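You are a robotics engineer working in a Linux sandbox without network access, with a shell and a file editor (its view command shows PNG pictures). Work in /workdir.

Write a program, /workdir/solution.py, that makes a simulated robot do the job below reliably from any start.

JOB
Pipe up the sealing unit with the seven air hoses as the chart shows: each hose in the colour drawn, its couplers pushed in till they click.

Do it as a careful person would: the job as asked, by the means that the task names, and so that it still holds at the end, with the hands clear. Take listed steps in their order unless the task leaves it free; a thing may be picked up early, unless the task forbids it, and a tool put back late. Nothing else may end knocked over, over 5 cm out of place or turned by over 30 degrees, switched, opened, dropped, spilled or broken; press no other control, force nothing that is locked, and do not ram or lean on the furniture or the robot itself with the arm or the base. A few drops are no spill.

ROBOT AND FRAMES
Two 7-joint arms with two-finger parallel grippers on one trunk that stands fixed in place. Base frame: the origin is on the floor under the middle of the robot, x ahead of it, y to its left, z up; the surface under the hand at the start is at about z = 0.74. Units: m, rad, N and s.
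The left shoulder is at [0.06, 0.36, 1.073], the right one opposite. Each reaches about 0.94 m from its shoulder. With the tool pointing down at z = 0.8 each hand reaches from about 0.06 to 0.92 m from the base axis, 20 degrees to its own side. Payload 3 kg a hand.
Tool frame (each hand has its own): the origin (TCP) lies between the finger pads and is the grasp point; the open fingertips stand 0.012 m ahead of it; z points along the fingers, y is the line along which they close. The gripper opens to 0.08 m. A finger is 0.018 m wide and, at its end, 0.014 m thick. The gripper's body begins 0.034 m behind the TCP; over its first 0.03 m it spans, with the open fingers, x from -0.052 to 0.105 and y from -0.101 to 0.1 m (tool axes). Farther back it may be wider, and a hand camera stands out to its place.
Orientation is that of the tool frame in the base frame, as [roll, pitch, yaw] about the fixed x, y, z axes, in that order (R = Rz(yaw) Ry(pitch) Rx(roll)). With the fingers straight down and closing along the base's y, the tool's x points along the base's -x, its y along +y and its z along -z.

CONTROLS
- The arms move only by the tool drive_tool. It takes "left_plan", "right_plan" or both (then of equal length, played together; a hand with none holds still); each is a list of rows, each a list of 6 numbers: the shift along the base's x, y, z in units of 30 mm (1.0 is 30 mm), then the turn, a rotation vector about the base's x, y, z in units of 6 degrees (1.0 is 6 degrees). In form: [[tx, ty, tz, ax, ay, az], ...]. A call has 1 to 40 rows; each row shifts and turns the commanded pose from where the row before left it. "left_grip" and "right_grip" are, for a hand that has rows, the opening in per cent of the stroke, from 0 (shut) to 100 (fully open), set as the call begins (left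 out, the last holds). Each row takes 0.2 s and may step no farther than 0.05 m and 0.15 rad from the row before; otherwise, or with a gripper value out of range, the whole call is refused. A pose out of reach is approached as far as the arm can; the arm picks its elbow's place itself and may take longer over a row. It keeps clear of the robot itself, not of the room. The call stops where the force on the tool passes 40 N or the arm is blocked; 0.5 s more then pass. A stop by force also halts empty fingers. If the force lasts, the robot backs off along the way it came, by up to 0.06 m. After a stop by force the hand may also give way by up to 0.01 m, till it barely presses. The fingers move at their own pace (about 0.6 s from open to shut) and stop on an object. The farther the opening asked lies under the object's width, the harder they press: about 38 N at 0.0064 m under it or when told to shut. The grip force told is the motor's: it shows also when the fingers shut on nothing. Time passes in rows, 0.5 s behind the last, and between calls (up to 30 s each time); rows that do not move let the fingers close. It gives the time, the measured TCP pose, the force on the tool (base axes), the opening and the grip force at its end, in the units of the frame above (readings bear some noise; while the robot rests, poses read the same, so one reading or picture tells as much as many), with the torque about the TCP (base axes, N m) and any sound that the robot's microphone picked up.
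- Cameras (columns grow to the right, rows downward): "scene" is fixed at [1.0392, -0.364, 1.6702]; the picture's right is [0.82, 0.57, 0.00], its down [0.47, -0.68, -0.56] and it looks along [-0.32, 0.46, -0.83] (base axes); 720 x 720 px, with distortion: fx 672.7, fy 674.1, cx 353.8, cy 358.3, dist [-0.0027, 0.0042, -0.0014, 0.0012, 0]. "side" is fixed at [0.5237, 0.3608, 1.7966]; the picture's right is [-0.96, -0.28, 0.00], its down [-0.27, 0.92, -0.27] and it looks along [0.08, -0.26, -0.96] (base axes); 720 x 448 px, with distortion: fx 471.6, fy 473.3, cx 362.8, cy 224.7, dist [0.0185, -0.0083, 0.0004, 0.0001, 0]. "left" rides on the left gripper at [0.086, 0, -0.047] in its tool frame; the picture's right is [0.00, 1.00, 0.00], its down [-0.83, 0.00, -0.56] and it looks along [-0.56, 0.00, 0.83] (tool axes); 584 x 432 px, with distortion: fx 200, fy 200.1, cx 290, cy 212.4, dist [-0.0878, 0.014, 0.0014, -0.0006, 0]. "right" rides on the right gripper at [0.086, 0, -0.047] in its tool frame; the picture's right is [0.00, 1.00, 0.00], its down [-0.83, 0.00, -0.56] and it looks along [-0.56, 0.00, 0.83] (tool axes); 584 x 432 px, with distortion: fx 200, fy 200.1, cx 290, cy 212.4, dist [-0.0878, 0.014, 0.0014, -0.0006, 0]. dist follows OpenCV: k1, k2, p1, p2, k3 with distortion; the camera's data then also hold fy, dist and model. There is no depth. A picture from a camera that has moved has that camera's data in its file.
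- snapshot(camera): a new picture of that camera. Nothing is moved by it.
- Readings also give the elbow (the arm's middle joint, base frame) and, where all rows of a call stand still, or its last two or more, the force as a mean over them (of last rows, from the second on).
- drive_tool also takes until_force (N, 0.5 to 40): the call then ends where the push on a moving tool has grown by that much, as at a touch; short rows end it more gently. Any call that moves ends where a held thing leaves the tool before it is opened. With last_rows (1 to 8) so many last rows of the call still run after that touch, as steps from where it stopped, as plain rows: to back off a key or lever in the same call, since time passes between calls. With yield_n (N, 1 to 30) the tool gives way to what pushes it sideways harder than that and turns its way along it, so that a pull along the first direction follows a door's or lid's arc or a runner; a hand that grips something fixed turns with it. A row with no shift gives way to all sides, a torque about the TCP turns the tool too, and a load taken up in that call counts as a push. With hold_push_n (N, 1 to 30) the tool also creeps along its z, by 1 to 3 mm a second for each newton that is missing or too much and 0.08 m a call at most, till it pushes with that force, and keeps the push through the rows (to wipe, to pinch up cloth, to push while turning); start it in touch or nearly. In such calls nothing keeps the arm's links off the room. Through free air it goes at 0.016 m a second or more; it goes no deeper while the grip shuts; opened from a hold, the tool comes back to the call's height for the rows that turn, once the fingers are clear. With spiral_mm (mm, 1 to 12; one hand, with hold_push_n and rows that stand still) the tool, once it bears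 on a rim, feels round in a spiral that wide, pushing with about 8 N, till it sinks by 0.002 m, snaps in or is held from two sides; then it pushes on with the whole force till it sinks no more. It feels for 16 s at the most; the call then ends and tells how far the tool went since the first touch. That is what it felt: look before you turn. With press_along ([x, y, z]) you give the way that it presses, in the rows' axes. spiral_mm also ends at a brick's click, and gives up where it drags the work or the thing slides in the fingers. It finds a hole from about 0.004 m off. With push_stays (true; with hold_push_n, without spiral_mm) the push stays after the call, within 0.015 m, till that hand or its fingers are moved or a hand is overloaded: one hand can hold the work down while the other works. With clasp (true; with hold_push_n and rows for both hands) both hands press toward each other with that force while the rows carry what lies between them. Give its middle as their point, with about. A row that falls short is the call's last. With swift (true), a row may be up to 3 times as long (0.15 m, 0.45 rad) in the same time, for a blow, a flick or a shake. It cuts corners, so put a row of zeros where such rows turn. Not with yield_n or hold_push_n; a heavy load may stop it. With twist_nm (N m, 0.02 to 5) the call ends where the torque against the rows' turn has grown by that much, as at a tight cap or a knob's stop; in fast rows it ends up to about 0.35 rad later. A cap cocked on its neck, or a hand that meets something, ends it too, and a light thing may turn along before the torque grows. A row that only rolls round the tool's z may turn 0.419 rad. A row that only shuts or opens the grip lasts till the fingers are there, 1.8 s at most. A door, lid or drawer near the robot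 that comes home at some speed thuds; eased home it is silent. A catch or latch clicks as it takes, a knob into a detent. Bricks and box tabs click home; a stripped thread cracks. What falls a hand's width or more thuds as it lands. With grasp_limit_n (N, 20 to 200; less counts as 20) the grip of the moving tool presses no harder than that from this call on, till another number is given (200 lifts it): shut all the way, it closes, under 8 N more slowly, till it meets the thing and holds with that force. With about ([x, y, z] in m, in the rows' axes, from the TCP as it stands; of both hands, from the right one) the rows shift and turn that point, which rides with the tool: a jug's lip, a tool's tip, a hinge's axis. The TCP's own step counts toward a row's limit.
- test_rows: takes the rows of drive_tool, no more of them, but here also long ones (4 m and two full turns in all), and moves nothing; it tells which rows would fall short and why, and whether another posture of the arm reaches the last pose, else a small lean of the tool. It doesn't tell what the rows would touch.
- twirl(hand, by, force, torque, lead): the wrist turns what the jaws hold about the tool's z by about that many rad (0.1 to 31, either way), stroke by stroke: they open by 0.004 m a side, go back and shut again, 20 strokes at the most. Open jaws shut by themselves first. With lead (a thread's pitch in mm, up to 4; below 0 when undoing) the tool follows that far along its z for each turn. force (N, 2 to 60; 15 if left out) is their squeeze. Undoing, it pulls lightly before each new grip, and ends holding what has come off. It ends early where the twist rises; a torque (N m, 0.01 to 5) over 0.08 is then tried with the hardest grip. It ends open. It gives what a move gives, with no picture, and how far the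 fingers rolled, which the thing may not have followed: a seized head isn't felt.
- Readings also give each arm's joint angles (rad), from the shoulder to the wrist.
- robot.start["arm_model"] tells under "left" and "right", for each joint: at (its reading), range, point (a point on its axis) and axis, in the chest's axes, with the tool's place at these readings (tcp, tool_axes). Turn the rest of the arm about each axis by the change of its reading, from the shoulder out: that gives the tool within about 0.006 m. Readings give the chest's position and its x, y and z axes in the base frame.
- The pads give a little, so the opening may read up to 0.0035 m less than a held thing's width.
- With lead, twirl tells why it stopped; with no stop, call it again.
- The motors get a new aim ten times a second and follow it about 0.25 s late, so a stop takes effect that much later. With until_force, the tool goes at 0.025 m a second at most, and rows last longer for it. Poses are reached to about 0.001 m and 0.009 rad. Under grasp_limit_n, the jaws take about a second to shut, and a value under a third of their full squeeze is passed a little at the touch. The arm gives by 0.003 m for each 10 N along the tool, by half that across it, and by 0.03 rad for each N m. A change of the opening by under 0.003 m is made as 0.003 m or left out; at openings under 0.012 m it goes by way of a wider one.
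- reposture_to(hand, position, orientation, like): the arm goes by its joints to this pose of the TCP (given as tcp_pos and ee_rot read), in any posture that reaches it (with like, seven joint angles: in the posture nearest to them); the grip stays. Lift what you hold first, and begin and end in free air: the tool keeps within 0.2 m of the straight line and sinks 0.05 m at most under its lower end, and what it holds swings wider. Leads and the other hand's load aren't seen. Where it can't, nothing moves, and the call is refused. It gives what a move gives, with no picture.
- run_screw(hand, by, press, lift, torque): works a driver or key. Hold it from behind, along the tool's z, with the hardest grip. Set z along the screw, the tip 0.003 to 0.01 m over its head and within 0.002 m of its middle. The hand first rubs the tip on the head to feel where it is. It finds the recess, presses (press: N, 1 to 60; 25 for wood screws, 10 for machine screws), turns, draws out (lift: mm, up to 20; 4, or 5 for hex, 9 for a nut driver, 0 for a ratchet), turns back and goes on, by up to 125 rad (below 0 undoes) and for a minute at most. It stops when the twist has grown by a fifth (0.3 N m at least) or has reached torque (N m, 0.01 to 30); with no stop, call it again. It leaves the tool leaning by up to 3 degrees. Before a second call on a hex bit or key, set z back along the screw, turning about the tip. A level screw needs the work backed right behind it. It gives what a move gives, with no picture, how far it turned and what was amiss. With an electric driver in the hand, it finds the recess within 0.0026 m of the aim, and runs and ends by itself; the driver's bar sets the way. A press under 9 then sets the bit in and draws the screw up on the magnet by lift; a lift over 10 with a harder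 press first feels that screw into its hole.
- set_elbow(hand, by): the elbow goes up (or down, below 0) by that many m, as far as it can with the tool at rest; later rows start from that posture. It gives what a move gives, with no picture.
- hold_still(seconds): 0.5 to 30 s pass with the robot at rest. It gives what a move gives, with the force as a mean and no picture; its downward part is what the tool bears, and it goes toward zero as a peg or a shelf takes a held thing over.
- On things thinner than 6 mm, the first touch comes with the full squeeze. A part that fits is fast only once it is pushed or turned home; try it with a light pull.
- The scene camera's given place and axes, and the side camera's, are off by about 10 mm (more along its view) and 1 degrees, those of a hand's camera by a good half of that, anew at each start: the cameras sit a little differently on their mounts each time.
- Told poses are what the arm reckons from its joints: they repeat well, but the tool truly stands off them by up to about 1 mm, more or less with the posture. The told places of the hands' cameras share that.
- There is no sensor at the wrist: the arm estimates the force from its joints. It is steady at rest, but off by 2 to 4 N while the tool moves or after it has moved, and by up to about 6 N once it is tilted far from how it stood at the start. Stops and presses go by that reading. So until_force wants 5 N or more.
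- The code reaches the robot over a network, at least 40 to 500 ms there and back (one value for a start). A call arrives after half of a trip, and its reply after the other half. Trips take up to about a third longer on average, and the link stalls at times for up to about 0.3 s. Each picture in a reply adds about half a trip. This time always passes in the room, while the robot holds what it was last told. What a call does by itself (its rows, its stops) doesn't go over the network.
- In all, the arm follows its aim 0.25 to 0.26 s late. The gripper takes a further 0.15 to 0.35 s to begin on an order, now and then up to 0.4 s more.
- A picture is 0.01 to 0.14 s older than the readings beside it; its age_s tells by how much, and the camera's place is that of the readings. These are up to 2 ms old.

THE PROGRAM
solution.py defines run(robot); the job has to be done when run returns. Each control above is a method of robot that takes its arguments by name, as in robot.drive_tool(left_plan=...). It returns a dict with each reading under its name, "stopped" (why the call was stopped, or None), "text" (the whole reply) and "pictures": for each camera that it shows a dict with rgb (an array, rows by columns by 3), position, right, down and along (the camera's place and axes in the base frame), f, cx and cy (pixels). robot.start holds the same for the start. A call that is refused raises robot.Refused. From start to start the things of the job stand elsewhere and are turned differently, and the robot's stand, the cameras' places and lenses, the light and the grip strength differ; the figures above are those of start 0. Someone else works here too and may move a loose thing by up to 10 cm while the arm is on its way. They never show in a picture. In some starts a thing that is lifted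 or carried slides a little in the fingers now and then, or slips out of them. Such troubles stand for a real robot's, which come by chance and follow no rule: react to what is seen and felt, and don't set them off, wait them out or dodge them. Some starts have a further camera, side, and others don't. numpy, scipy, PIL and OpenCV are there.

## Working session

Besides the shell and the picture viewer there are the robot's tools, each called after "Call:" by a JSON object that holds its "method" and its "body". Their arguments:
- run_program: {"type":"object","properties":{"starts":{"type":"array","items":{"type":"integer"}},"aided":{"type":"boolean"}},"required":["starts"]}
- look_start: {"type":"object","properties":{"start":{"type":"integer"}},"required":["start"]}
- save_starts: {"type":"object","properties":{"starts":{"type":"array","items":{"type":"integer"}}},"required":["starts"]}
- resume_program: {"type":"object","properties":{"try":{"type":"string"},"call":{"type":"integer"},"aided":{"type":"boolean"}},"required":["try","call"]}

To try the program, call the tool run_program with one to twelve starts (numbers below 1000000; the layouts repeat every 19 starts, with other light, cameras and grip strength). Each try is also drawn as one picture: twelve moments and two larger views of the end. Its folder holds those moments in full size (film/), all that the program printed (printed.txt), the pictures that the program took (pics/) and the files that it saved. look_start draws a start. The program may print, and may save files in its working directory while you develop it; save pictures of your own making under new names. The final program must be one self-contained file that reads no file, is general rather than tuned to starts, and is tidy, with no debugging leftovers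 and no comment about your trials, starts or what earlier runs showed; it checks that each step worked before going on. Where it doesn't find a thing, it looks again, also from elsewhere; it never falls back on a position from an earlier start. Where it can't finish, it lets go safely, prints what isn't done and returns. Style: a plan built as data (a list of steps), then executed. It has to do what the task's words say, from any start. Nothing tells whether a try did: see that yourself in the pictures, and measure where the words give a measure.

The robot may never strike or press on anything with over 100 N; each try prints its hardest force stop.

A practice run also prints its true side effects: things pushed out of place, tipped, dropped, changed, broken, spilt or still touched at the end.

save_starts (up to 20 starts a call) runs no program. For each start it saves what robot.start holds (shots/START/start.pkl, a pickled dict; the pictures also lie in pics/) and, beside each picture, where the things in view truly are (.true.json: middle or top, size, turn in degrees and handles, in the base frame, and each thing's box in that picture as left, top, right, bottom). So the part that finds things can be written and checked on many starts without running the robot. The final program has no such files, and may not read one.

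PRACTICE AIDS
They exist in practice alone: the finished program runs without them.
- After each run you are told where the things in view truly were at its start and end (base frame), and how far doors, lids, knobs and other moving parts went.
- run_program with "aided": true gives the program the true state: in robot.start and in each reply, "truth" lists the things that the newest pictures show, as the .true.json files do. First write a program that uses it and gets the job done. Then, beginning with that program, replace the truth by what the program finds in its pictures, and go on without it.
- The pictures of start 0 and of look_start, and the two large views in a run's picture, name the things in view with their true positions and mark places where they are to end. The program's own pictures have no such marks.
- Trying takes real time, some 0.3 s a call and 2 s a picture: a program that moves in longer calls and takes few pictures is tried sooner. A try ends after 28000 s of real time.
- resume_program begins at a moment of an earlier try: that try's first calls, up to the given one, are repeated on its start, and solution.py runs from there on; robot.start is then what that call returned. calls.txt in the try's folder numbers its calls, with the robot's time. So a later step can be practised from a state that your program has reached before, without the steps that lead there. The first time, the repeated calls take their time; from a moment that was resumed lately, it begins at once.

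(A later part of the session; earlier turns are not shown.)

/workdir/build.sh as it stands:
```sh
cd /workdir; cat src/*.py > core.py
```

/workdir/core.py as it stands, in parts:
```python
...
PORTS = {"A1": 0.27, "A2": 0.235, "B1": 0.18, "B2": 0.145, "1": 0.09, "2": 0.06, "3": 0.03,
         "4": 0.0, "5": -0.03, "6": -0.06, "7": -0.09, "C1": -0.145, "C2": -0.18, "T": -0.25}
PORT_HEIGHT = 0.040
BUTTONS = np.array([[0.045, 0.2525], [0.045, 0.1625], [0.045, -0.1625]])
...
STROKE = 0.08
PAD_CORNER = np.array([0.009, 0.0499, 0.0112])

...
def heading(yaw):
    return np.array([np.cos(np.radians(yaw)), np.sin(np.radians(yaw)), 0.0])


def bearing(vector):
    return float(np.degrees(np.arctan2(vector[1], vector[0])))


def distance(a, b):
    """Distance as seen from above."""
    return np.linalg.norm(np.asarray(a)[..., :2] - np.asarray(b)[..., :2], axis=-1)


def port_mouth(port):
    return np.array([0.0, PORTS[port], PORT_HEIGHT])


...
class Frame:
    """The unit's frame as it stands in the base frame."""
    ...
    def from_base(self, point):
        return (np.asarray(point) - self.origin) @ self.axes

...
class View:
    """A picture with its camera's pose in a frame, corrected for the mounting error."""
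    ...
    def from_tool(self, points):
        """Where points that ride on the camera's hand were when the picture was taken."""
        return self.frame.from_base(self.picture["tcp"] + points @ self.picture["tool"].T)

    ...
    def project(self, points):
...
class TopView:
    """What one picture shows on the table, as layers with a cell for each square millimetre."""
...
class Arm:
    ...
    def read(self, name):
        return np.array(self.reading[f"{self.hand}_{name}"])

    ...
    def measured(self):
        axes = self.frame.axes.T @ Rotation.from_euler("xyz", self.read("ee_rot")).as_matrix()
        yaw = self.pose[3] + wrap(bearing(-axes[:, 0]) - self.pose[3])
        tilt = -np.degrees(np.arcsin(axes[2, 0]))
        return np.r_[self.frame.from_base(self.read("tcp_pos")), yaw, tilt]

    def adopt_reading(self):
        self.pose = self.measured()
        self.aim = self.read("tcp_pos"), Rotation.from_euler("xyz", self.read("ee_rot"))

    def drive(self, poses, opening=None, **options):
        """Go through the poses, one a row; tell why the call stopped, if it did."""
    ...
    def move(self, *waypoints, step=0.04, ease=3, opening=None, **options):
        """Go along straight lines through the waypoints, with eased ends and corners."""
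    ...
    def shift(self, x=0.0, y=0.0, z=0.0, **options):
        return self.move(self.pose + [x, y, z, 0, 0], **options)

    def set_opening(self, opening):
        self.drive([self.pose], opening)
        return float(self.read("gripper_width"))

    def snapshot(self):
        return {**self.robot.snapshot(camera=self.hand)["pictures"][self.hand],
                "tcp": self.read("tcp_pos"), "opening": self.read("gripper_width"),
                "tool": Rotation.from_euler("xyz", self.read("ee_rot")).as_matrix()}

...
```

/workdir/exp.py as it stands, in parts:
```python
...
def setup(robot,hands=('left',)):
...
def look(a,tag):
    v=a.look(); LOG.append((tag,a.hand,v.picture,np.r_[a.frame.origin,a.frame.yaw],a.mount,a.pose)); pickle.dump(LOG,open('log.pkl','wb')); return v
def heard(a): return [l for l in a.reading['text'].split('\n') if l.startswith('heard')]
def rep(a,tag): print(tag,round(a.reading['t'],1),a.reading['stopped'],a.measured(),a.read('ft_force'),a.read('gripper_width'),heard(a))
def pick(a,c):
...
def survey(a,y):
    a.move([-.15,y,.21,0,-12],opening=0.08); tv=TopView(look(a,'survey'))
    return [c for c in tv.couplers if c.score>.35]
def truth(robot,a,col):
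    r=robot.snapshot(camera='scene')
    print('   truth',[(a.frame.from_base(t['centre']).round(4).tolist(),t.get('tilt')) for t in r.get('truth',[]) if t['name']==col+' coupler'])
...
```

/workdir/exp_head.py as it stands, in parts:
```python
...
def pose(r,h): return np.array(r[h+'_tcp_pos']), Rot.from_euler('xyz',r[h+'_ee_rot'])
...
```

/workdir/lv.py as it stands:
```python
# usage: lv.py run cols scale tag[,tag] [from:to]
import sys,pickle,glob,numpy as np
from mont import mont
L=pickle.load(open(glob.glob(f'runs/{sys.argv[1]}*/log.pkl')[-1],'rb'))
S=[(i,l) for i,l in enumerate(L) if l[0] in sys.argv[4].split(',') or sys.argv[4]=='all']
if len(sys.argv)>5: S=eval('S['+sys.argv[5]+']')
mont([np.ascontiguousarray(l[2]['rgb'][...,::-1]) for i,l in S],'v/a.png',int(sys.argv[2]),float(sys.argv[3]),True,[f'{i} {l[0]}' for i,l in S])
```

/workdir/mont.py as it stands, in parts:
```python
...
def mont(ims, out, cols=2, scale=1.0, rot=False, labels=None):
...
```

View /workdir/v/a.png

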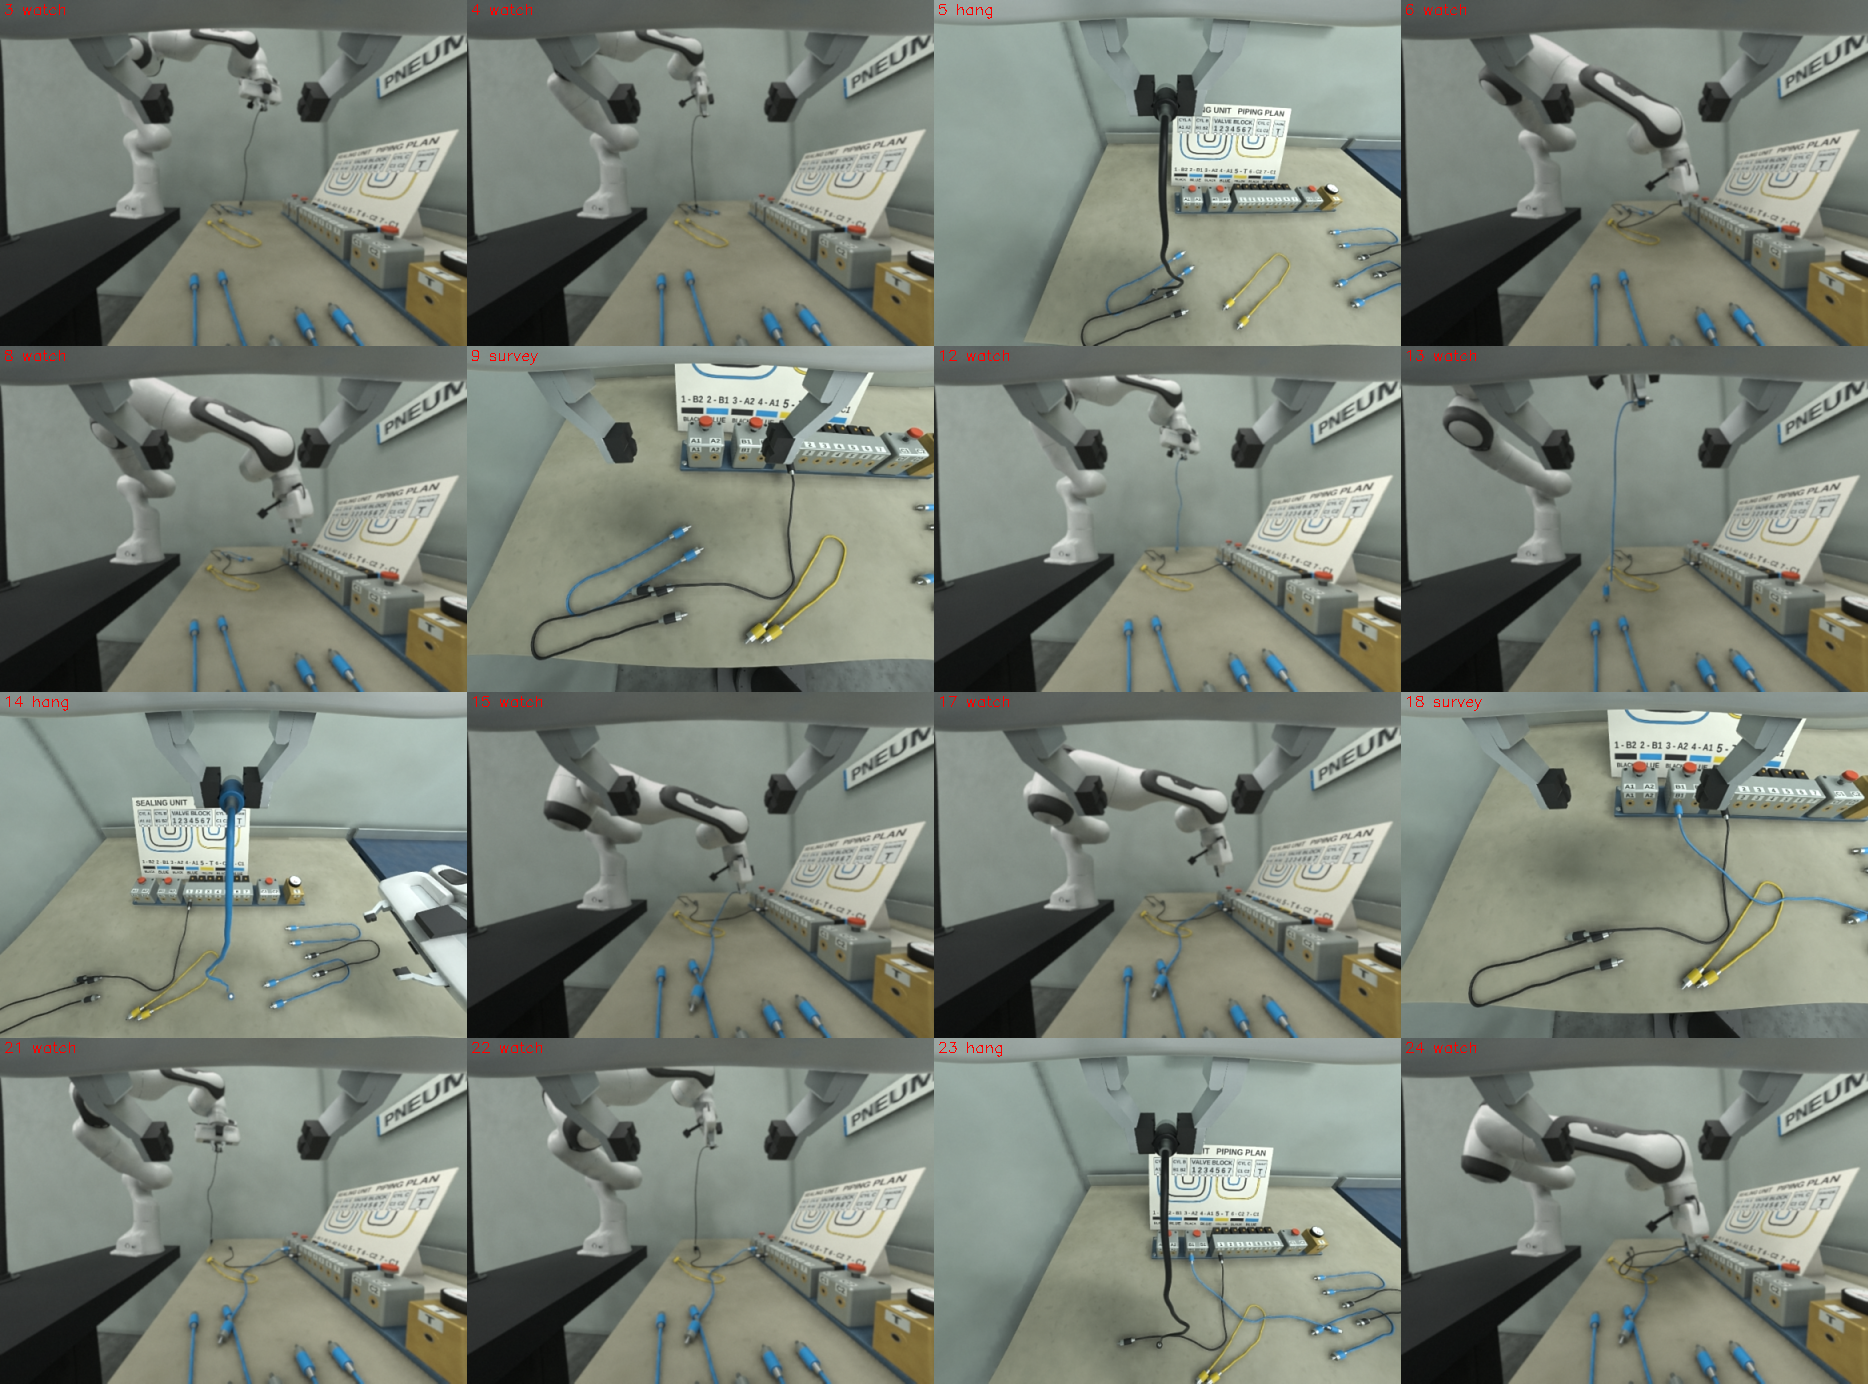

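```bash
cd /workdir && python3 - <<'E'
s=open('exp.py').read()
s=s[:s.index('def truth')]
s=s.replace("a.reading['stopped'],a.measured()","(a.reading['stopped'] or '')[:60],a.measured()")
open('exp.py','w').write(s+'''def truth(robot,a,col,cam='scene'):
    T=robot.snapshot(camera=cam).get('truth',[]); out=[]
    cor=[np.array(c) for t in T if t['name']==col+' air hose' for c in t['corners']]
    for t in T:
        if t['name']==col+' coupler':
            c=np.array(t['centre']); k=[p for p in cor if abs(np.linalg.norm(p-c)-0.02)<0.002]
            out.append((a.frame.from_base(c).round(4).tolist(),t.get('tilt'),round(bearing(c-k[0])) if k else None))
    print('   truth',out)
def extra(a): print('      ',[l for l in a.reading['text'].split('\\n') if not l.startswith(('t:','left_','right_','chest','left joints','right joints','stops so far'))])
''')
E
cat > solution.py <<'E'
import sys; sys.path.insert(0,'/workdir')
from exp import *
import exp
def e1(robot,cases):
    a=setup(robot)['left']
    for col,port,dy,dz,t,sp in cases:
        print('CASE',col,port,dy,dz,t,sp)
        cs=survey(a,.22); c=max((c for c in cs if c.colour==col and (c.yaw<0 and c.place[1]>.23 or col=='yellow')and c.place[0]<-.06),key=lambda c:c.place[0])
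        if col=='yellow': c.yaw-=360-15
        if col=='yellow': break
        pick(a,c); y=PORTS[port]; a.move([-.15,.25,.48,a.pose[3],10],[-.15,y-.2,.48,0,10],[-.15,y-.1,.3,0,10],[-.06,y,.09,0,10],ease=6)
        p=np.radians(t-10); tip=np.array([0.026*np.cos(p)+0.007*np.sin(p),0,0.026*np.sin(p)-0.007*np.cos(p)])
        q=port_mouth(port)+[0,dy/1e3,dz/1e3]-tip
        a.move([*(q-[.012,0,0]),0,t],[*(q-[.004,0,0]),0,t],step=.01); look(a,'pre'); rep(a,'pre')
        a.drive([a.pose]*12,hold_push_n=28,press_along=[1,0,0],**({'spiral_mm':sp} if sp else {})); a.adopt_reading(); rep(a,'push'); extra(a); look(a,'in')
        truth(robot,a,col,'left')
        for k in range(4):
            a.shift(x=-.0015,ease=1); rep(a,'pull')
        truth(robot,a,col,'left')
        a.shift(x=.004,ease=1); rep(a,'back')
        a.set_opening(.018); rep(a,'open'); a.shift(z=.1,step=.02); rep(a,'up')
def e2(robot,sgn):
    a=setup(robot,('right',))['right']
    cs=survey(a,0); c=max((c for c in cs if c.colour=='yellow'),key=lambda c:c.place[0])   # partner on its left
    pick(a,c)
    for S in ((-.10,.12),(-.15,.15),(-.15,.22),(-.22,.2),(-.22,.3),(-.15,.35)):
        y=-sgn*S[1]/2; S=np.array([S[0],y+sgn*S[1],0]); P=np.array([-.03,y,0])
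        a.move([*(a.pose[:2]*.3+.7*np.array([-.15,S[1]])),.48,0,10],ease=6)
        d=distance(S,P); b=bearing(S-P); M=P+.21*heading(b+sgn*np.degrees(np.arccos(min(d/.42,1)))); u=(M-S)/distance(M,S)
        off=np.array([.045,0,0])
        a.move([*(S+off)[:2],.48,0,10],ease=6)
        a.move([*(S+off+.02*u)[:2],.445,0,10],[*(S+off+.12*u)[:2],.39,0,10],[*(M+off)[:2],.30,0,10],[-.06,y,.09,0,10],[-.04,y,.05,0,10],step=.03,ease=4)
        print('want',S,round(bearing(-u))); truth(robot,a,'yellow')
def e3(robot):
    arms=setup(robot); a=arms['left']; b=arms['right']; b.move([-.2,-.2,.15,90,55])
    a.move([-.04,.37,.115,0,10],opening=.02); tv=TopView(look(a,'close'))
    m=(tv.layers['black']>.5)&(np.abs(tv.POINTS[...,0]+.04)<.003)&(np.abs(tv.POINTS[...,1]-.37)<.03); p=tv.POINTS[m].mean(0); print(p)
    a.move([*p[:2],.04,0,10]); a.move([*p[:2],.013,0,10],step=.01); rep(a,'down'); a.set_opening(0); rep(a,'pinch'); look(a,'pinch')
    a.shift(z=.04); look(b,'watch'); a.move([-.29,.36,.05,-20,10],step=.025); rep(a,'towed');look(b,'watch'); truth(robot,a,'black')
    a.move([-.2,.2,.27,0,10]); rep(a,'high'); look(b,'watch');  a.move([-.1,.1,.27,0,10],[-.14,.1,.2,0,10],[-.28,.1,.02,0,10],step=.025); rep(a,'laid'); look(b,'watch')
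    a.set_opening(.02); a.shift(z=.1); survey(a,.2)
def run(robot):
    s=int(os.getcwd().split('start')[-1]); sys.stdout=open('out.txt','w',buffering=1)
    if s==42: e1(robot,[('black','1',0,0,10,0),('blue','2',2,0,10,0),('black','3',0,2,10,0)])
    if s==23: e1(robot,[('black','1',0,0,10,4),('blue','2',4,0,10,5),('black','3',0,0,0,4)])
    if s==61: e2(robot,1)
    if s==4: e2(robot,-1)
    if s==19: e3(robot)
E
```

```text
(no output)
```

Call:
{"method": "run_program", "body": {"starts": [42,23,61,4,19], "aided": true}}

```text
start 42: the program ran to its end; ended at 132 s after 78 calls; force stops 0; side effects: none; picture: runs/009_start42/film.png
truly, at the start (base frame, m): black air hose middle [0.369, 0.477, 0.744]; black coupler middle [0.388, 0.349, 0.747], turned -170.0 degrees; black coupler middle [0.429, 0.369, 0.747], turned -158.0 degrees; blue air hose middle [0.443, -0.218, 0.743]; blue coupler middle [0.39, -0.103, 0.747], turned 157.0 degrees; blue coupler middle [0.433, -0.092, 0.747], turned 164.0 degrees; black air hose middle [0.545, 0.44, 0.743]; black coupler middle [0.576, 0.316, 0.747], turned 30.0 degrees; black coupler middle [0.617, 0.335, 0.747], turned -176.0 degrees; blue air hose middle [0.44, 0.441, 0.743]; blue coupler middle [0.484, 0.323, 0.747], turned -164.0 degrees; blue coupler middle [0.522, 0.345, 0.747], turned -164.0 degrees; yellow air hose middle [0.455, 0.114, 0.743]; yellow coupler middle [0.367, 0.204, 0.747], turned 160.0 degrees; yellow coupler middle [0.404, 0.229, 0.747], turned -172.0 degrees; black air hose middle [0.496, -0.341, 0.744]
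truly, at the end (base frame, m): black air hose middle [0.474, 0.067, 0.752]; black coupler middle [0.423, -0.095, 0.747], turned 177.0 degrees; black coupler middle [0.648, 0.08, 0.782], turned 93.0 degrees; blue air hose middle [0.444, -0.218, 0.743]; blue coupler middle [0.39, -0.103, 0.747], turned 90.0 degrees; blue coupler middle [0.439, -0.09, 0.747], turned -166.0 degrees; black air hose middle [0.548, -0.026, 0.751]; black coupler middle [0.647, 0.141, 0.782], turned 86.0 degrees; black coupler middle [0.494, -0.242, 0.747], turned 174.0 degrees; blue air hose middle [0.487, 0.062, 0.751]; blue coupler middle [0.499, -0.107, 0.747], turned -161.0 degrees; blue coupler middle [0.642, 0.112, 0.783], turned 79.0 degrees; yellow air hose middle [0.455, 0.114, 0.743]; yellow coupler middle [0.367, 0.204, 0.747], turned -163.0 degrees; yellow coupler middle [0.404, 0.229, 0.747], turned 144.0 degrees; black air hose middle [0.498, -0.34, 0.744]

start 23: the program ran to its end; ended at 169 s after 78 calls; force stops 0; side effects: none; picture: runs/009_start23/film.png
truly, at the start (base frame, m): black air hose middle [0.369, 0.477, 0.744]; black coupler middle [0.388, 0.349, 0.747], turned -170.0 degrees; black coupler middle [0.429, 0.369, 0.747], turned -158.0 degrees; blue air hose middle [0.443, -0.218, 0.743]; blue coupler middle [0.39, -0.103, 0.747], turned 157.0 degrees; blue coupler middle [0.433, -0.092, 0.747], turned 164.0 degrees; black air hose middle [0.545, 0.44, 0.743]; black coupler middle [0.576, 0.316, 0.747], turned 30.0 degrees; black coupler middle [0.617, 0.335, 0.747], turned -176.0 degrees; blue air hose middle [0.44, 0.441, 0.743]; blue coupler middle [0.484, 0.323, 0.747], turned -164.0 degrees; blue coupler middle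 [0.522, 0.345, 0.747], turned -164.0 degrees; yellow air hose middle [0.455, 0.114, 0.743]; yellow coupler middle [0.367, 0.204, 0.747], turned 160.0 degrees; yellow coupler middle [0.404, 0.229, 0.747], turned -172.0 degrees; black air hose middle [0.496, -0.341, 0.744]
truly, at the end (base frame, m): black air hose middle [0.458, 0.03, 0.747]; black coupler middle [0.441, -0.144, 0.747], turned -175.0 degrees; black coupler middle [0.624, 0.075, 0.75], turned -34.0 degrees; blue air hose middle [0.445, -0.218, 0.743]; blue coupler middle [0.39, -0.103, 0.747], turned 170.0 degrees; blue coupler middle [0.443, -0.089, 0.747], turned 71.0 degrees; black air hose middle [0.552, -0.023, 0.75]; black coupler middle [0.645, 0.141, 0.782], turned 79.0 degrees; black coupler middle [0.489, -0.238, 0.747], turned 167.0 degrees; blue air hose middle [0.498, 0.0, 0.75]; blue coupler middle [0.482, -0.202, 0.747], turned -173.0 degrees; blue coupler middle [0.645, 0.111, 0.782], turned -84.0 degrees; yellow air hose middle [0.455, 0.114, 0.743]; yellow coupler middle [0.367, 0.204, 0.747], turned 71.0 degrees; yellow coupler middle [0.404, 0.229, 0.747], turned -172.0 degrees; black air hose middle [0.498, -0.34, 0.744]

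start 61: the program ran to its end; ended at 99 s after 41 calls; force stops 0; side effects: air yellow hose b is still touched; picture: runs/009_start61/film.png
truly, at the start (base frame, m): black air hose middle [0.369, 0.477, 0.744]; black coupler middle [0.388, 0.349, 0.747], turned -170.0 degrees; black coupler middle [0.429, 0.369, 0.747], turned -158.0 degrees; blue air hose middle [0.443, -0.218, 0.743]; blue coupler middle [0.39, -0.103, 0.747], turned 157.0 degrees; blue coupler middle [0.433, -0.092, 0.747], turned 164.0 degrees; black air hose middle [0.545, 0.44, 0.743]; black coupler middle [0.576, 0.316, 0.747], turned 30.0 degrees; black coupler middle [0.617, 0.335, 0.747], turned -176.0 degrees; blue air hose middle [0.44, 0.441, 0.743]; blue coupler middle [0.484, 0.323, 0.747], turned -164.0 degrees; blue coupler middle [0.522, 0.345, 0.747], turned -164.0 degrees; yellow air hose middle [0.455, 0.114, 0.743]; yellow coupler middle [0.367, 0.204, 0.747], turned 160.0 degrees; yellow coupler middle [0.404, 0.229, 0.747], turned -172.0 degrees; black air hose middle [0.496, -0.341, 0.744]
truly, at the end (base frame, m): black air hose middle [0.369, 0.477, 0.744]; black coupler middle [0.388, 0.349, 0.747], turned -170.0 degrees; black coupler middle [0.429, 0.369, 0.747], turned -158.0 degrees; blue air hose middle [0.448, -0.218, 0.743]; blue coupler middle [0.39, -0.103, 0.747], turned 36.0 degrees; blue coupler middle [0.46, -0.088, 0.747], turned -176.0 degrees; black air hose middle [0.545, 0.44, 0.743]; black coupler middle [0.576, 0.316, 0.747], turned 30.0 degrees; black coupler middle [0.617, 0.335, 0.747], turned -176.0 degrees; blue air hose middle [0.44, 0.441, 0.743]; blue coupler middle [0.484, 0.323, 0.747], turned -164.0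 degrees; blue coupler middle [0.522, 0.345, 0.747], turned -164.0 degrees; yellow air hose middle [0.484, -0.023, 0.752]; yellow coupler middle [0.483, 0.182, 0.747], turned -9.0 degrees; yellow coupler middle [0.622, -0.15, 0.781], turned -101.0 degrees; black air hose middle [0.496, -0.341, 0.744]

start 4: the program ran to its end; ended at 110 s after 41 calls; force stops 0; side effects: air yellow hose b is still touched; picture: runs/009_start4/film.png
truly, at the start (base frame, m): black air hose middle [0.369, 0.477, 0.744]; black coupler middle [0.387, 0.349, 0.747], turned -170.0 degrees; black coupler middle [0.428, 0.369, 0.747], turned -158.0 degrees; blue air hose middle [0.443, -0.218, 0.743]; blue coupler middle [0.39, -0.103, 0.747], turned 157.0 degrees; blue coupler middle [0.433, -0.091, 0.747], turned 164.0 degrees; black air hose middle [0.545, 0.44, 0.743]; black coupler middle [0.576, 0.317, 0.747], turned 30.0 degrees; black coupler middle [0.617, 0.335, 0.747], turned -176.0 degrees; blue air hose middle [0.44, 0.441, 0.743]; blue coupler middle [0.483, 0.323, 0.747], turned -164.0 degrees; blue coupler middle [0.522, 0.345, 0.747], turned -164.0 degrees; yellow air hose middle [0.455, 0.114, 0.743]; yellow coupler middle [0.367, 0.204, 0.747], turned 160.0 degrees; yellow coupler middle [0.404, 0.23, 0.747], turned -172.0 degrees; black air hose middle [0.496, -0.341, 0.744]
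truly, at the end (base frame, m): black air hose middle [0.369, 0.477, 0.744]; black coupler middle [0.387, 0.349, 0.747], turned -170.0 degrees; black coupler middle [0.428, 0.369, 0.747], turned -158.0 degrees; blue air hose middle [0.443, -0.218, 0.743]; blue coupler middle [0.39, -0.103, 0.747], turned 157.0 degrees; blue coupler middle [0.433, -0.091, 0.747], turned 57.0 degrees; black air hose middle [0.545, 0.44, 0.743]; black coupler middle [0.576, 0.317, 0.747], turned 30.0 degrees; black coupler middle [0.617, 0.335, 0.747], turned -176.0 degrees; blue air hose middle [0.44, 0.441, 0.743]; blue coupler middle [0.483, 0.323, 0.747], turned -164.0 degrees; blue coupler middle [0.522, 0.345, 0.747], turned -164.0 degrees; yellow air hose middle [0.506, 0.096, 0.754]; yellow coupler middle [0.531, -0.099, 0.747], turned 44.0 degrees; yellow coupler middle [0.629, 0.224, 0.782], turned -51.0 degrees; black air hose middle [0.496, -0.341, 0.744]

start 19: the program ran to its end; ended at 44 s after 29 calls; force stops 0; side effects: none; picture: runs/009_start19/film.png
truly, at the start (base frame, m): black air hose middle [0.445, 0.377, 0.743]; black coupler middle [0.458, 0.251, 0.747], turned -164.0 degrees; black coupler middle [0.501, 0.264, 0.747], turned -164.0 degrees; blue air hose middle [0.616, -0.251, 0.743]; blue coupler middle [0.553, -0.141, 0.747], turned -169.0 degrees; blue coupler middle [0.595, -0.126, 0.747], turned 124.0 degrees; black air hose middle [0.716, 0.278, 0.743]; black coupler middle [0.681, 0.156, 0.747], turned 0.0 degrees; black coupler middle [0.726, 0.151, 0.747], turned 153.0 degrees; blue air hose middle [0.637, 0.373, 0.743]; blue coupler middle [0.576, 0.262, 0.747], turned 137.0 degrees; blue coupler middle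 [0.619, 0.248, 0.747], turned 136.0 degrees; yellow air hose middle [0.55, -0.108, 0.743]; yellow coupler middle [0.61, -0.014, 0.747], turned 147.0 degrees; yellow coupler middle [0.652, -0.029, 0.747], turned 130.0 degrees; black air hose middle [0.724, -0.274, 0.743]
truly, at the end (base frame, m): black air hose middle [0.445, 0.377, 0.743]; black coupler middle [0.458, 0.251, 0.747], turned -164.0 degrees; black coupler middle [0.501, 0.264, 0.747], turned -164.0 degrees; blue air hose middle [0.616, -0.251, 0.743]; blue coupler middle [0.553, -0.141, 0.747], turned -169.0 degrees; blue coupler middle [0.595, -0.126, 0.747], turned 124.0 degrees; black air hose middle [0.561, 0.104, 0.745]; black coupler middle [0.662, 0.075, 0.747], turned -114.0 degrees; black coupler middle [0.699, 0.091, 0.747], turned 70.0 degrees; blue air hose middle [0.618, 0.365, 0.743]; blue coupler middle [0.551, 0.261, 0.747], turned 120.0 degrees; blue coupler middle [0.564, 0.252, 0.747], turned 0.0 degrees; yellow air hose middle [0.55, -0.108, 0.743]; yellow coupler middle [0.61, -0.014, 0.747], turned 147.0 degrees; yellow coupler middle [0.652, -0.029, 0.747], turned 130.0 degrees; black air hose middle [0.724, -0.274, 0.743]
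```

```bash
cd /workdir && for s in 42 23 61 4 19; do echo == $s; grep -v '^Coupler\|^cal\|^down\|^grip' runs/009_start$s/out.txt | tr -s ' ' | cut -c1-330; done
```

```text
== 42
CASE black 1 0 0 10 0
pre 43.4 [-0.0298 0.0902 0.0472 -0.0729 9.9122] [-0.2 -1.4 -0.3] 0.0126 []
push 46.7 [-0.0179 0.0899 0.0472 -0.0623 9.11 ] [-25.8 1.6 8.8] 0.0126 ['heard: snap']
 ['heard: snap']
 truth [([-0.2746, 0.2954, 0.0067], 90, -69), ([-0.2305, 0.3154, 0.0067], 90, -70), ([-0.0127, 0.0902, 0.0407], 94, 0), ([-0.166, -0.2937, 0.0067], 90, -90)]
pull 48.1 [-0.0179 0.0899 0.0472 -0.0623 9.11 ] [-22.1 2.3 8.2] 0.0126 []
pull 49.0 [-0.0179 0.0899 0.0472 -0.0623 9.1673] [-19.4 1.7 7.4] 0.0126 []
pull 49.8 [-0.018 0.0899 0.0471 -0.0729 9.2819] [-13.6 0.5 6.2] 0.0126 []
pull 50.7 [-0.018 0.09 0.0471 -0.0729 9.2819] [-10.2 -0.4 5.1] 0.0126 []
 truth [([-0.2746, 0.2954, 0.0067], 90, -69), ([-0.2305, 0.3154, 0.0067], 90, -70), ([-0.0127, 0.0902, 0.0407], 94, 0), ([-0.166, -0.2937, 0.0067], 90, -87)]
back 51.8 [-0.018 0.0899 0.0472 -0.0623 9.1673] [-19.8 1.8 7.8] 0.0126 []
open 53.4 [-0.018 0.0899 0.0472 -0.0623 9.11 ] [-0.9 -1.1 1.8] 0.0177 []
up 55.7 [-0.0111 0.0903 0.1475 -0.005 9.6257] [0.5 1.3 0.1] 0.0177 []
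CASE blue 2 2 0 10 0
pre 81.8 [-0.0223 0.0615 0.0468 0.2815 10.5424] [-4.4 -2. 1.4] 0.0132 []
push 85.1 [-0.0138 0.0599 0.0455 0.0523 9.7976] [-23.1 -0.9 3.9] 0.0134 []
 []
 truth [([-0.2699, -0.1526, 0.0067], 90, 105), ([-0.2268, -0.1416, 0.0067], 90, 105), ([-0.1619, -0.1567, 0.0067], 90, -69), ([-0.0167, 0.0602, 0.0387], 98, 0)]
pull 86.4 [-0.0137 0.0599 0.0455 -0.1302 9.9122] [-19.8 -0.2 4.2] 0.0133 []
pull 87.3 [-0.0137 0.0599 0.0455 -0.2448 9.9122] [-11.1 -1.9 1.6] 0.0133 []
pull 88.1 [-0.0137 0.0599 0.0455 -0.2448 10.0268] [-7.7 -2.6 0.9] 0.0133 []
pull 89.0 [-0.0138 0.0599 0.0454 -0.005 10.4278] [-1. -1.9 -1. ] 0.0133 []
 truth [([-0.2699, -0.1526, 0.0067], 90, 105), ([-0.2268, -0.1416, 0.0067], 90, 105), ([-0.1619, -0.1567, 0.0067], 90, -69), ([-0.0167, 0.0602, 0.0387], 98, 0)]
back 90.1 [-0.0138 0.0599 0.0455 -0.0729 10.1986] [-15. -0.7 1.6] 0.0133 []
open 92.2 [-0.0138 0.0596 0.0455 -0.0729 10.0841] [-0.4 0.2 0.8] 0.0181 []
up 94.5 [-0.0097 0.0618 0.1464 -0.0729 10.5997] [0.7 0.5 0.5] 0.0183 []
CASE black 3 0 2 10 0
pre 119.8 [-0.0256 0.0304 0.0498 -0.3594 10.5997] [-4.8 -4.3 0.7] 0.0131 []
push 123.1 [-0.0161 0.0301 0.0497 -0.1302 9.9695] [-26.2 -3.2 4.4] 0.0132 ['heard: snap']
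 ['heard: snap']
 truth [([-0.2369, -0.1446, 0.0067], 90, -90), ([-0.0117, 0.0302, 0.0417], 90, 0), ([-0.0127, 0.0912, 0.0417], 89, 0), ([-0.166, -0.2917, 0.0067], 90, -93)]
pull 124.5 [-0.0161 0.0301 0.0496 -0.0623 10.3705] [-24.1 -2.3 4.6] 0.0131 []
pull 125.3 [-0.0161 0.0301 0.0496 -0.0623 10.4851] [-17.2 -3.3 3.2] 0.0131 []
pull 126.2 [-0.0162 0.0301 0.0495 -0.0156 10.5997] [-13.6 -4.1 2.4] 0.0131 []
pull 127.0 [-0.0162 0.0301 0.0495 -0.0623 10.7716] [-5.8 -4.2 -0.9] 0.0131 []
 truth [([-0.2369, -0.1446, 0.0067], 90, -90), ([-0.0117, 0.0302, 0.0417], 91, 0), ([-0.0127, 0.0912, 0.0417], 89, 0), ([-0.166, -0.2917, 0.0067], 90, -93)]
back 128.1 [-0.0162 0.0301 0.0496 -0.005 10.3705] [-19.9 -3. 2.1] 0.0131 []
open 130.0 [-0.0161 0.0301 0.0496 -0.005 10.3705] [-1.1 -0.1 -0.3] 0.018 []
up 132.3 [-0.0109 0.0337 0.1501 -0.0729 10.9435] [-1.1 0. -0.2] 0.0181 []
== 23
CASE black 1 0 0 10 4
pre 48.9 [-0.0307 0.0908 0.0469 -0.1625 9.7976] [-1.1 -0.3 -2.2] 0.0127 []
push 53.9 stopped in row 12 (left hand): it sank and bears again, or i [-0.0175 0.0899 0.0481 -0.1625 7.3912] [-2.2 -1. -0.2] 0.0127 ['heard: snap']
 ['the left tool went since the first touch: [0.0093, -0.0002, 0.001]', 'heard: snap', 'stopped in row 12 (left hand): it sank and bears again, or is held from two sides; the commanded pose is now the measured one']
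 truth [([-0.2711, 0.2993, 0.0068], 90, -75), ([-0.2301, 0.3192, 0.0068], 90, -66), ([-0.0114, 0.09, 0.0408], 92, 0), ([-0.1738, -0.2908, 0.0068], 90, -93)]
pull 56.3 [-0.0176 0.0899 0.048 -0.0479 7.6776] [ 3.8 -1.1 -2.5] 0.0127 []
pull 57.4 [-0.0177 0.0899 0.0479 -0.0479 7.7922] [ 7.7 -1.1 -3.2] 0.0127 []
pull 58.5 [-0.0187 0.09 0.048 -0.0479 7.7922] [ 8.9 -0.8 -4.7] 0.0127 []
pull 59.7 [-0.0201 0.0901 0.0479 -0.1625 7.9068] [ 9.2 -0.5 -4.7] 0.0127 []
 truth [([-0.2711, 0.2993, 0.0068], 90, -75), ([-0.2301, 0.3192, 0.0068], 90, -66), ([-0.0144, 0.09, 0.0408], 93, 0), ([-0.1738, -0.2898, 0.0068], 90, -93)]
back 61.4 [-0.0201 0.0901 0.048 -0.0479 7.6203] [-2.8 1.2 -1.7] 0.0127 []
open 63.6 [-0.0201 0.0901 0.048 -0.0373 7.7349] [ 0.6 0.1 -2.5] 0.0177 []
up 66.2 [-0.0191 0.0903 0.1481 -0.0373 7.7349] [ 0. -0.1 -2.4] 0.0177 []
CASE blue 2 4 0 10 5
pre 95.2 [-0.0293 0.0639 0.0453 0.1346 10.0841] [-2.8 -2. -1. ] 0.013 []
push 104.6 stopped in row 12 (left hand): it sank and bears again, or i [-0.0097 0.0602 0.0498 -0.1625 6.3025] [-2.1 -1.6 -1.1] 0.013 ['heard: snap']
 ['the left tool went since the first touch: [0.0165, -0.0038, 0.0038]', 'heard: snap', 'stopped in row 12 (left hand): it sank and bears again, or is held from two sides; the commanded pose is now the measured one']
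 truth [([-0.2697, -0.1527, 0.0068], 90, 105), ([-0.2266, -0.1418, 0.0068], 90, 105), ([-0.1778, -0.2518, 0.0068], 90, -81), ([-0.0114, 0.06, 0.0418], 90, 0)]
pull 107.1 [-0.0097 0.0602 0.0498 -0.0479 6.1879] [ 2.5 -0.7 -1.6] 0.013 []
pull 108.2 [-0.0097 0.0602 0.0497 -0.0373 6.3598] [ 7.7 -1.3 -2.7] 0.013 []
pull 109.3 [-0.0114 0.0599 0.0497 -0.0373 6.3598] [ 9.4 -1.7 -2.4] 0.013 []
pull 110.5 [-0.0125 0.0601 0.0499 -0.0373 6.3598] [ 8.9 -1.3 -2.5] 0.013 []
 truth [([-0.2697, -0.1527, 0.0068], 90, 105), ([-0.2266, -0.1418, 0.0068], 90, 105), ([-0.1778, -0.2518, 0.0068], 90, -81), ([-0.0144, 0.06, 0.0418], 90, 0)]
back 112.3 [-0.0124 0.0601 0.05 -0.0479 6.0161] [-4.9 0.5 0.3] 0.013 []
open 114.2 [-0.0125 0.0601 0.0499 -0.0479 6.0734] [-0.3 -0.4 -1.3] 0.018 []
up 116.7 [-0.0116 0.0604 0.1503 -0.1052 6.1879] [-1.4 0.2 -2.4] 0.018 []
CASE black 3 0 0 0 4
pre 145.1 [-0.0283 0.0299 0.0517 -0.1625 0.1719] [-1.1 0.1 -2.1] 0.013 []
push 156.9 stopped in row 12 (left hand): it sank and bears again, or i [-0.0199 0.0296 0.0524 1.6243 -1.7762] [ 0. -0.2 -2.4] 0.0132 []
 ['the left tool went since the first touch: [0.0034, -0.0006, -0.0001]', 'stopped in row 12 (left hand): it sank and bears again, or is held from two sides; the commanded pose is now the measured one']
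 truth [([-0.2197, -0.1888, 0.0068], 90, -75), ([-0.0164, 0.029, 0.0448], 82, 0), ([-0.0144, 0.091, 0.0418], 89, -3), ([-0.1708, -0.2878, 0.0068], 90, -99)]
pull 159.3 [-0.0199 0.0296 0.0525 1.7389 -2.0626] [ 2.8 0.1 -2. ] 0.013 []
pull 160.4 [-0.02 0.0297 0.0524 1.6243 -1.7762] [ 8.3 0. -3.5] 0.013 []
pull 161.6 [-0.0249 0.0291 0.0524 1.6243 -2.0054] [-0.2 0. -1.4] 0.0132 []
pull 162.7 [-0.0258 0.0295 0.0521 1.6243 -2.0054] [-0.2 0.4 -1.2] 0.0132 []
 truth [([-0.2197, -0.1908, 0.0068], 90, -78), ([-0.0224, 0.029, 0.0438], 83, 0), ([-0.0144, 0.091, 0.0418], 89, -3), ([-0.1708, -0.2878, 0.0068], 90, -99)]
back 164.5 [-0.0226 0.0295 0.0525 1.6243 -2.0054] [-3.4 0.8 1. ] 0.0132 []
open 166.0 [-0.0211 0.029 0.0523 1.6243 -2.0054] [-0.3 0.8 -0.8] 0.0182 []
up 168.6 [-0.0221 0.0297 0.1524 1.6243 -2.0054] [-0.9 0.5 -2. ] 0.0182 []
== 61
want [-0.1 0.06 0. ] 50
 truth [([-0.0307, 0.0393, 0.0075], 90, 3), ([-0.033, -0.0617, 0.0425], 90, 0)]
want [-0.15 0.075 0. ] 66
 truth [([-0.0672, 0.2133, 0.0075], 90, 51), ([-0.033, -0.0767, 0.0425], 90, 0)]
want [-0.15 0.11 0. ] 65
 truth [([-0.1696, 0.0606, 0.0075], 90, 60), ([-0.0331, -0.1107, 0.0425], 90, 0)]
want [-0.22 0.1 0. ] 85
 truth [([-0.2196, 0.0598, 0.0075], 90, 75), ([-0.0321, -0.1007, 0.0425], 88, 0)]
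want [-0.22 0.15 0. ] 90
 truth [([-0.2115, 0.1087, 0.0075], 90, 76), ([-0.0332, -0.1497, 0.0425], 89, 3)]
want [-0.15 0.175 0. ] 81
 truth [([-0.1754, 0.1316, 0.0075], 90, 81), ([-0.0373, -0.2007, 0.0415], 89, 0)]
== 4
want [-0.1 -0.06 0. ] -50
 truth [([-0.0222, -0.0268, 0.0067], 90, -41), ([-0.0321, 0.0592, 0.0427], 90, 0)]
want [-0.15 -0.075 0. ] -66
 truth [([-0.2132, -0.0666, 0.0067], 90, -111), ([-0.0321, 0.0732, 0.0417], 90, 0)]
want [-0.15 -0.11 0. ] -65
 truth [([-0.1712, -0.0667, 0.0067], 90, -90), ([-0.0311, 0.1092, 0.0417], 90, 0)]
want [-0.22 -0.1 0. ] -85
 truth [([-0.2202, -0.0856, 0.0067], 90, -93), ([-0.0311, 0.0982, 0.0417], 90, 0)]
want [-0.22 -0.15 0. ] -90
 truth [([-0.1903, -0.1206, 0.0067], 90, -84), ([-0.031, 0.1492, 0.0417], 90, 0)]
want [-0.15 -0.175 0. ] -81
 truth [([-0.1293, -0.1487, 0.0067], 90, -75), ([-0.031, 0.1742, 0.0417], 90, 0)]
== 19
[-0.0405 0.3735 0.004 ]
pinch 26.3 [-0.0412 0.3746 0.0136 -0.0479 10.1986] [-2.8 -0.6 2.7] 0.003 []
towed 30.9 [ -0.2904 0.361 0.0499 -19.8255 10.3132] [ 0.5 0. -0.7] 0.0026 []
 truth [([-0.3016, 0.251, 0.0071], 90, -75), ([-0.2586, 0.2639, 0.0071], 90, -75), ([-0.1487, 0.2446, 0.0081], 84, None), ([-0.0967, 0.2235, 0.0071], 90, -30)]
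high 33.7 [-0.2002 0.2004 0.27 -0.4595 10.1986] [-1.7 -0.8 -1.4] 0.0026 []
laid 38.6 [-0.2802 0.1009 0.0194 -0.1625 10.1986] [-1.2 0.2 0.2] 0.0026 []
```

```bash
cd /workdir && sed -i 's/PORT_HEIGHT = 0.040/PORT_HEIGHT = 0.042/; s/0.0499, 0.0112/0.0499, 0.0092/' src/00_head.py && sh build.sh && (python3 t6.py | head -4) ; cat > t12.py <<'E'
from dev import *
from core import *
ims=[];lab=[]
for r in ('008_start42','008_start61','009_start42','009_start23'):
    L=pickle.load(open(f'runs/{r}/log.pkl','rb'))
    for i,(tag,h,p,fr,m,pose) in enumerate(L):
        if tag in ('held0','pre','hang','pulled'):
            v=View(p,Frame(*fr),m); u,w=np.round(v.project(v.from_tool(np.array([0,0,.007])))).astype(int)
            ims.append(np.clip(p['rgb'][w-35:w+40,u-35:u+35,::-1]*1.5,0,255).astype(np.uint8)); lab.append(f'{r[-2:]} {tag}')
mont(ims,'v/a.png',8,3.2,True,lab)
E
python3 t12.py; cp v/a.png v/b.png; python3 lv.py 009_start19 3 0.9 watch,survey,pinch
```

```text
[-0.3655 -0.024   0.0252  0.0438  1.      2.    ]
[0.4987 0.5189 0.4574 0.0982 0.     0.    ]
[-1.8476 -1.4474 -1.1141 -0.2176  1.      2.    ]
[0.5494 1.2461 0.9445 0.4081 1.     2.    ]
```

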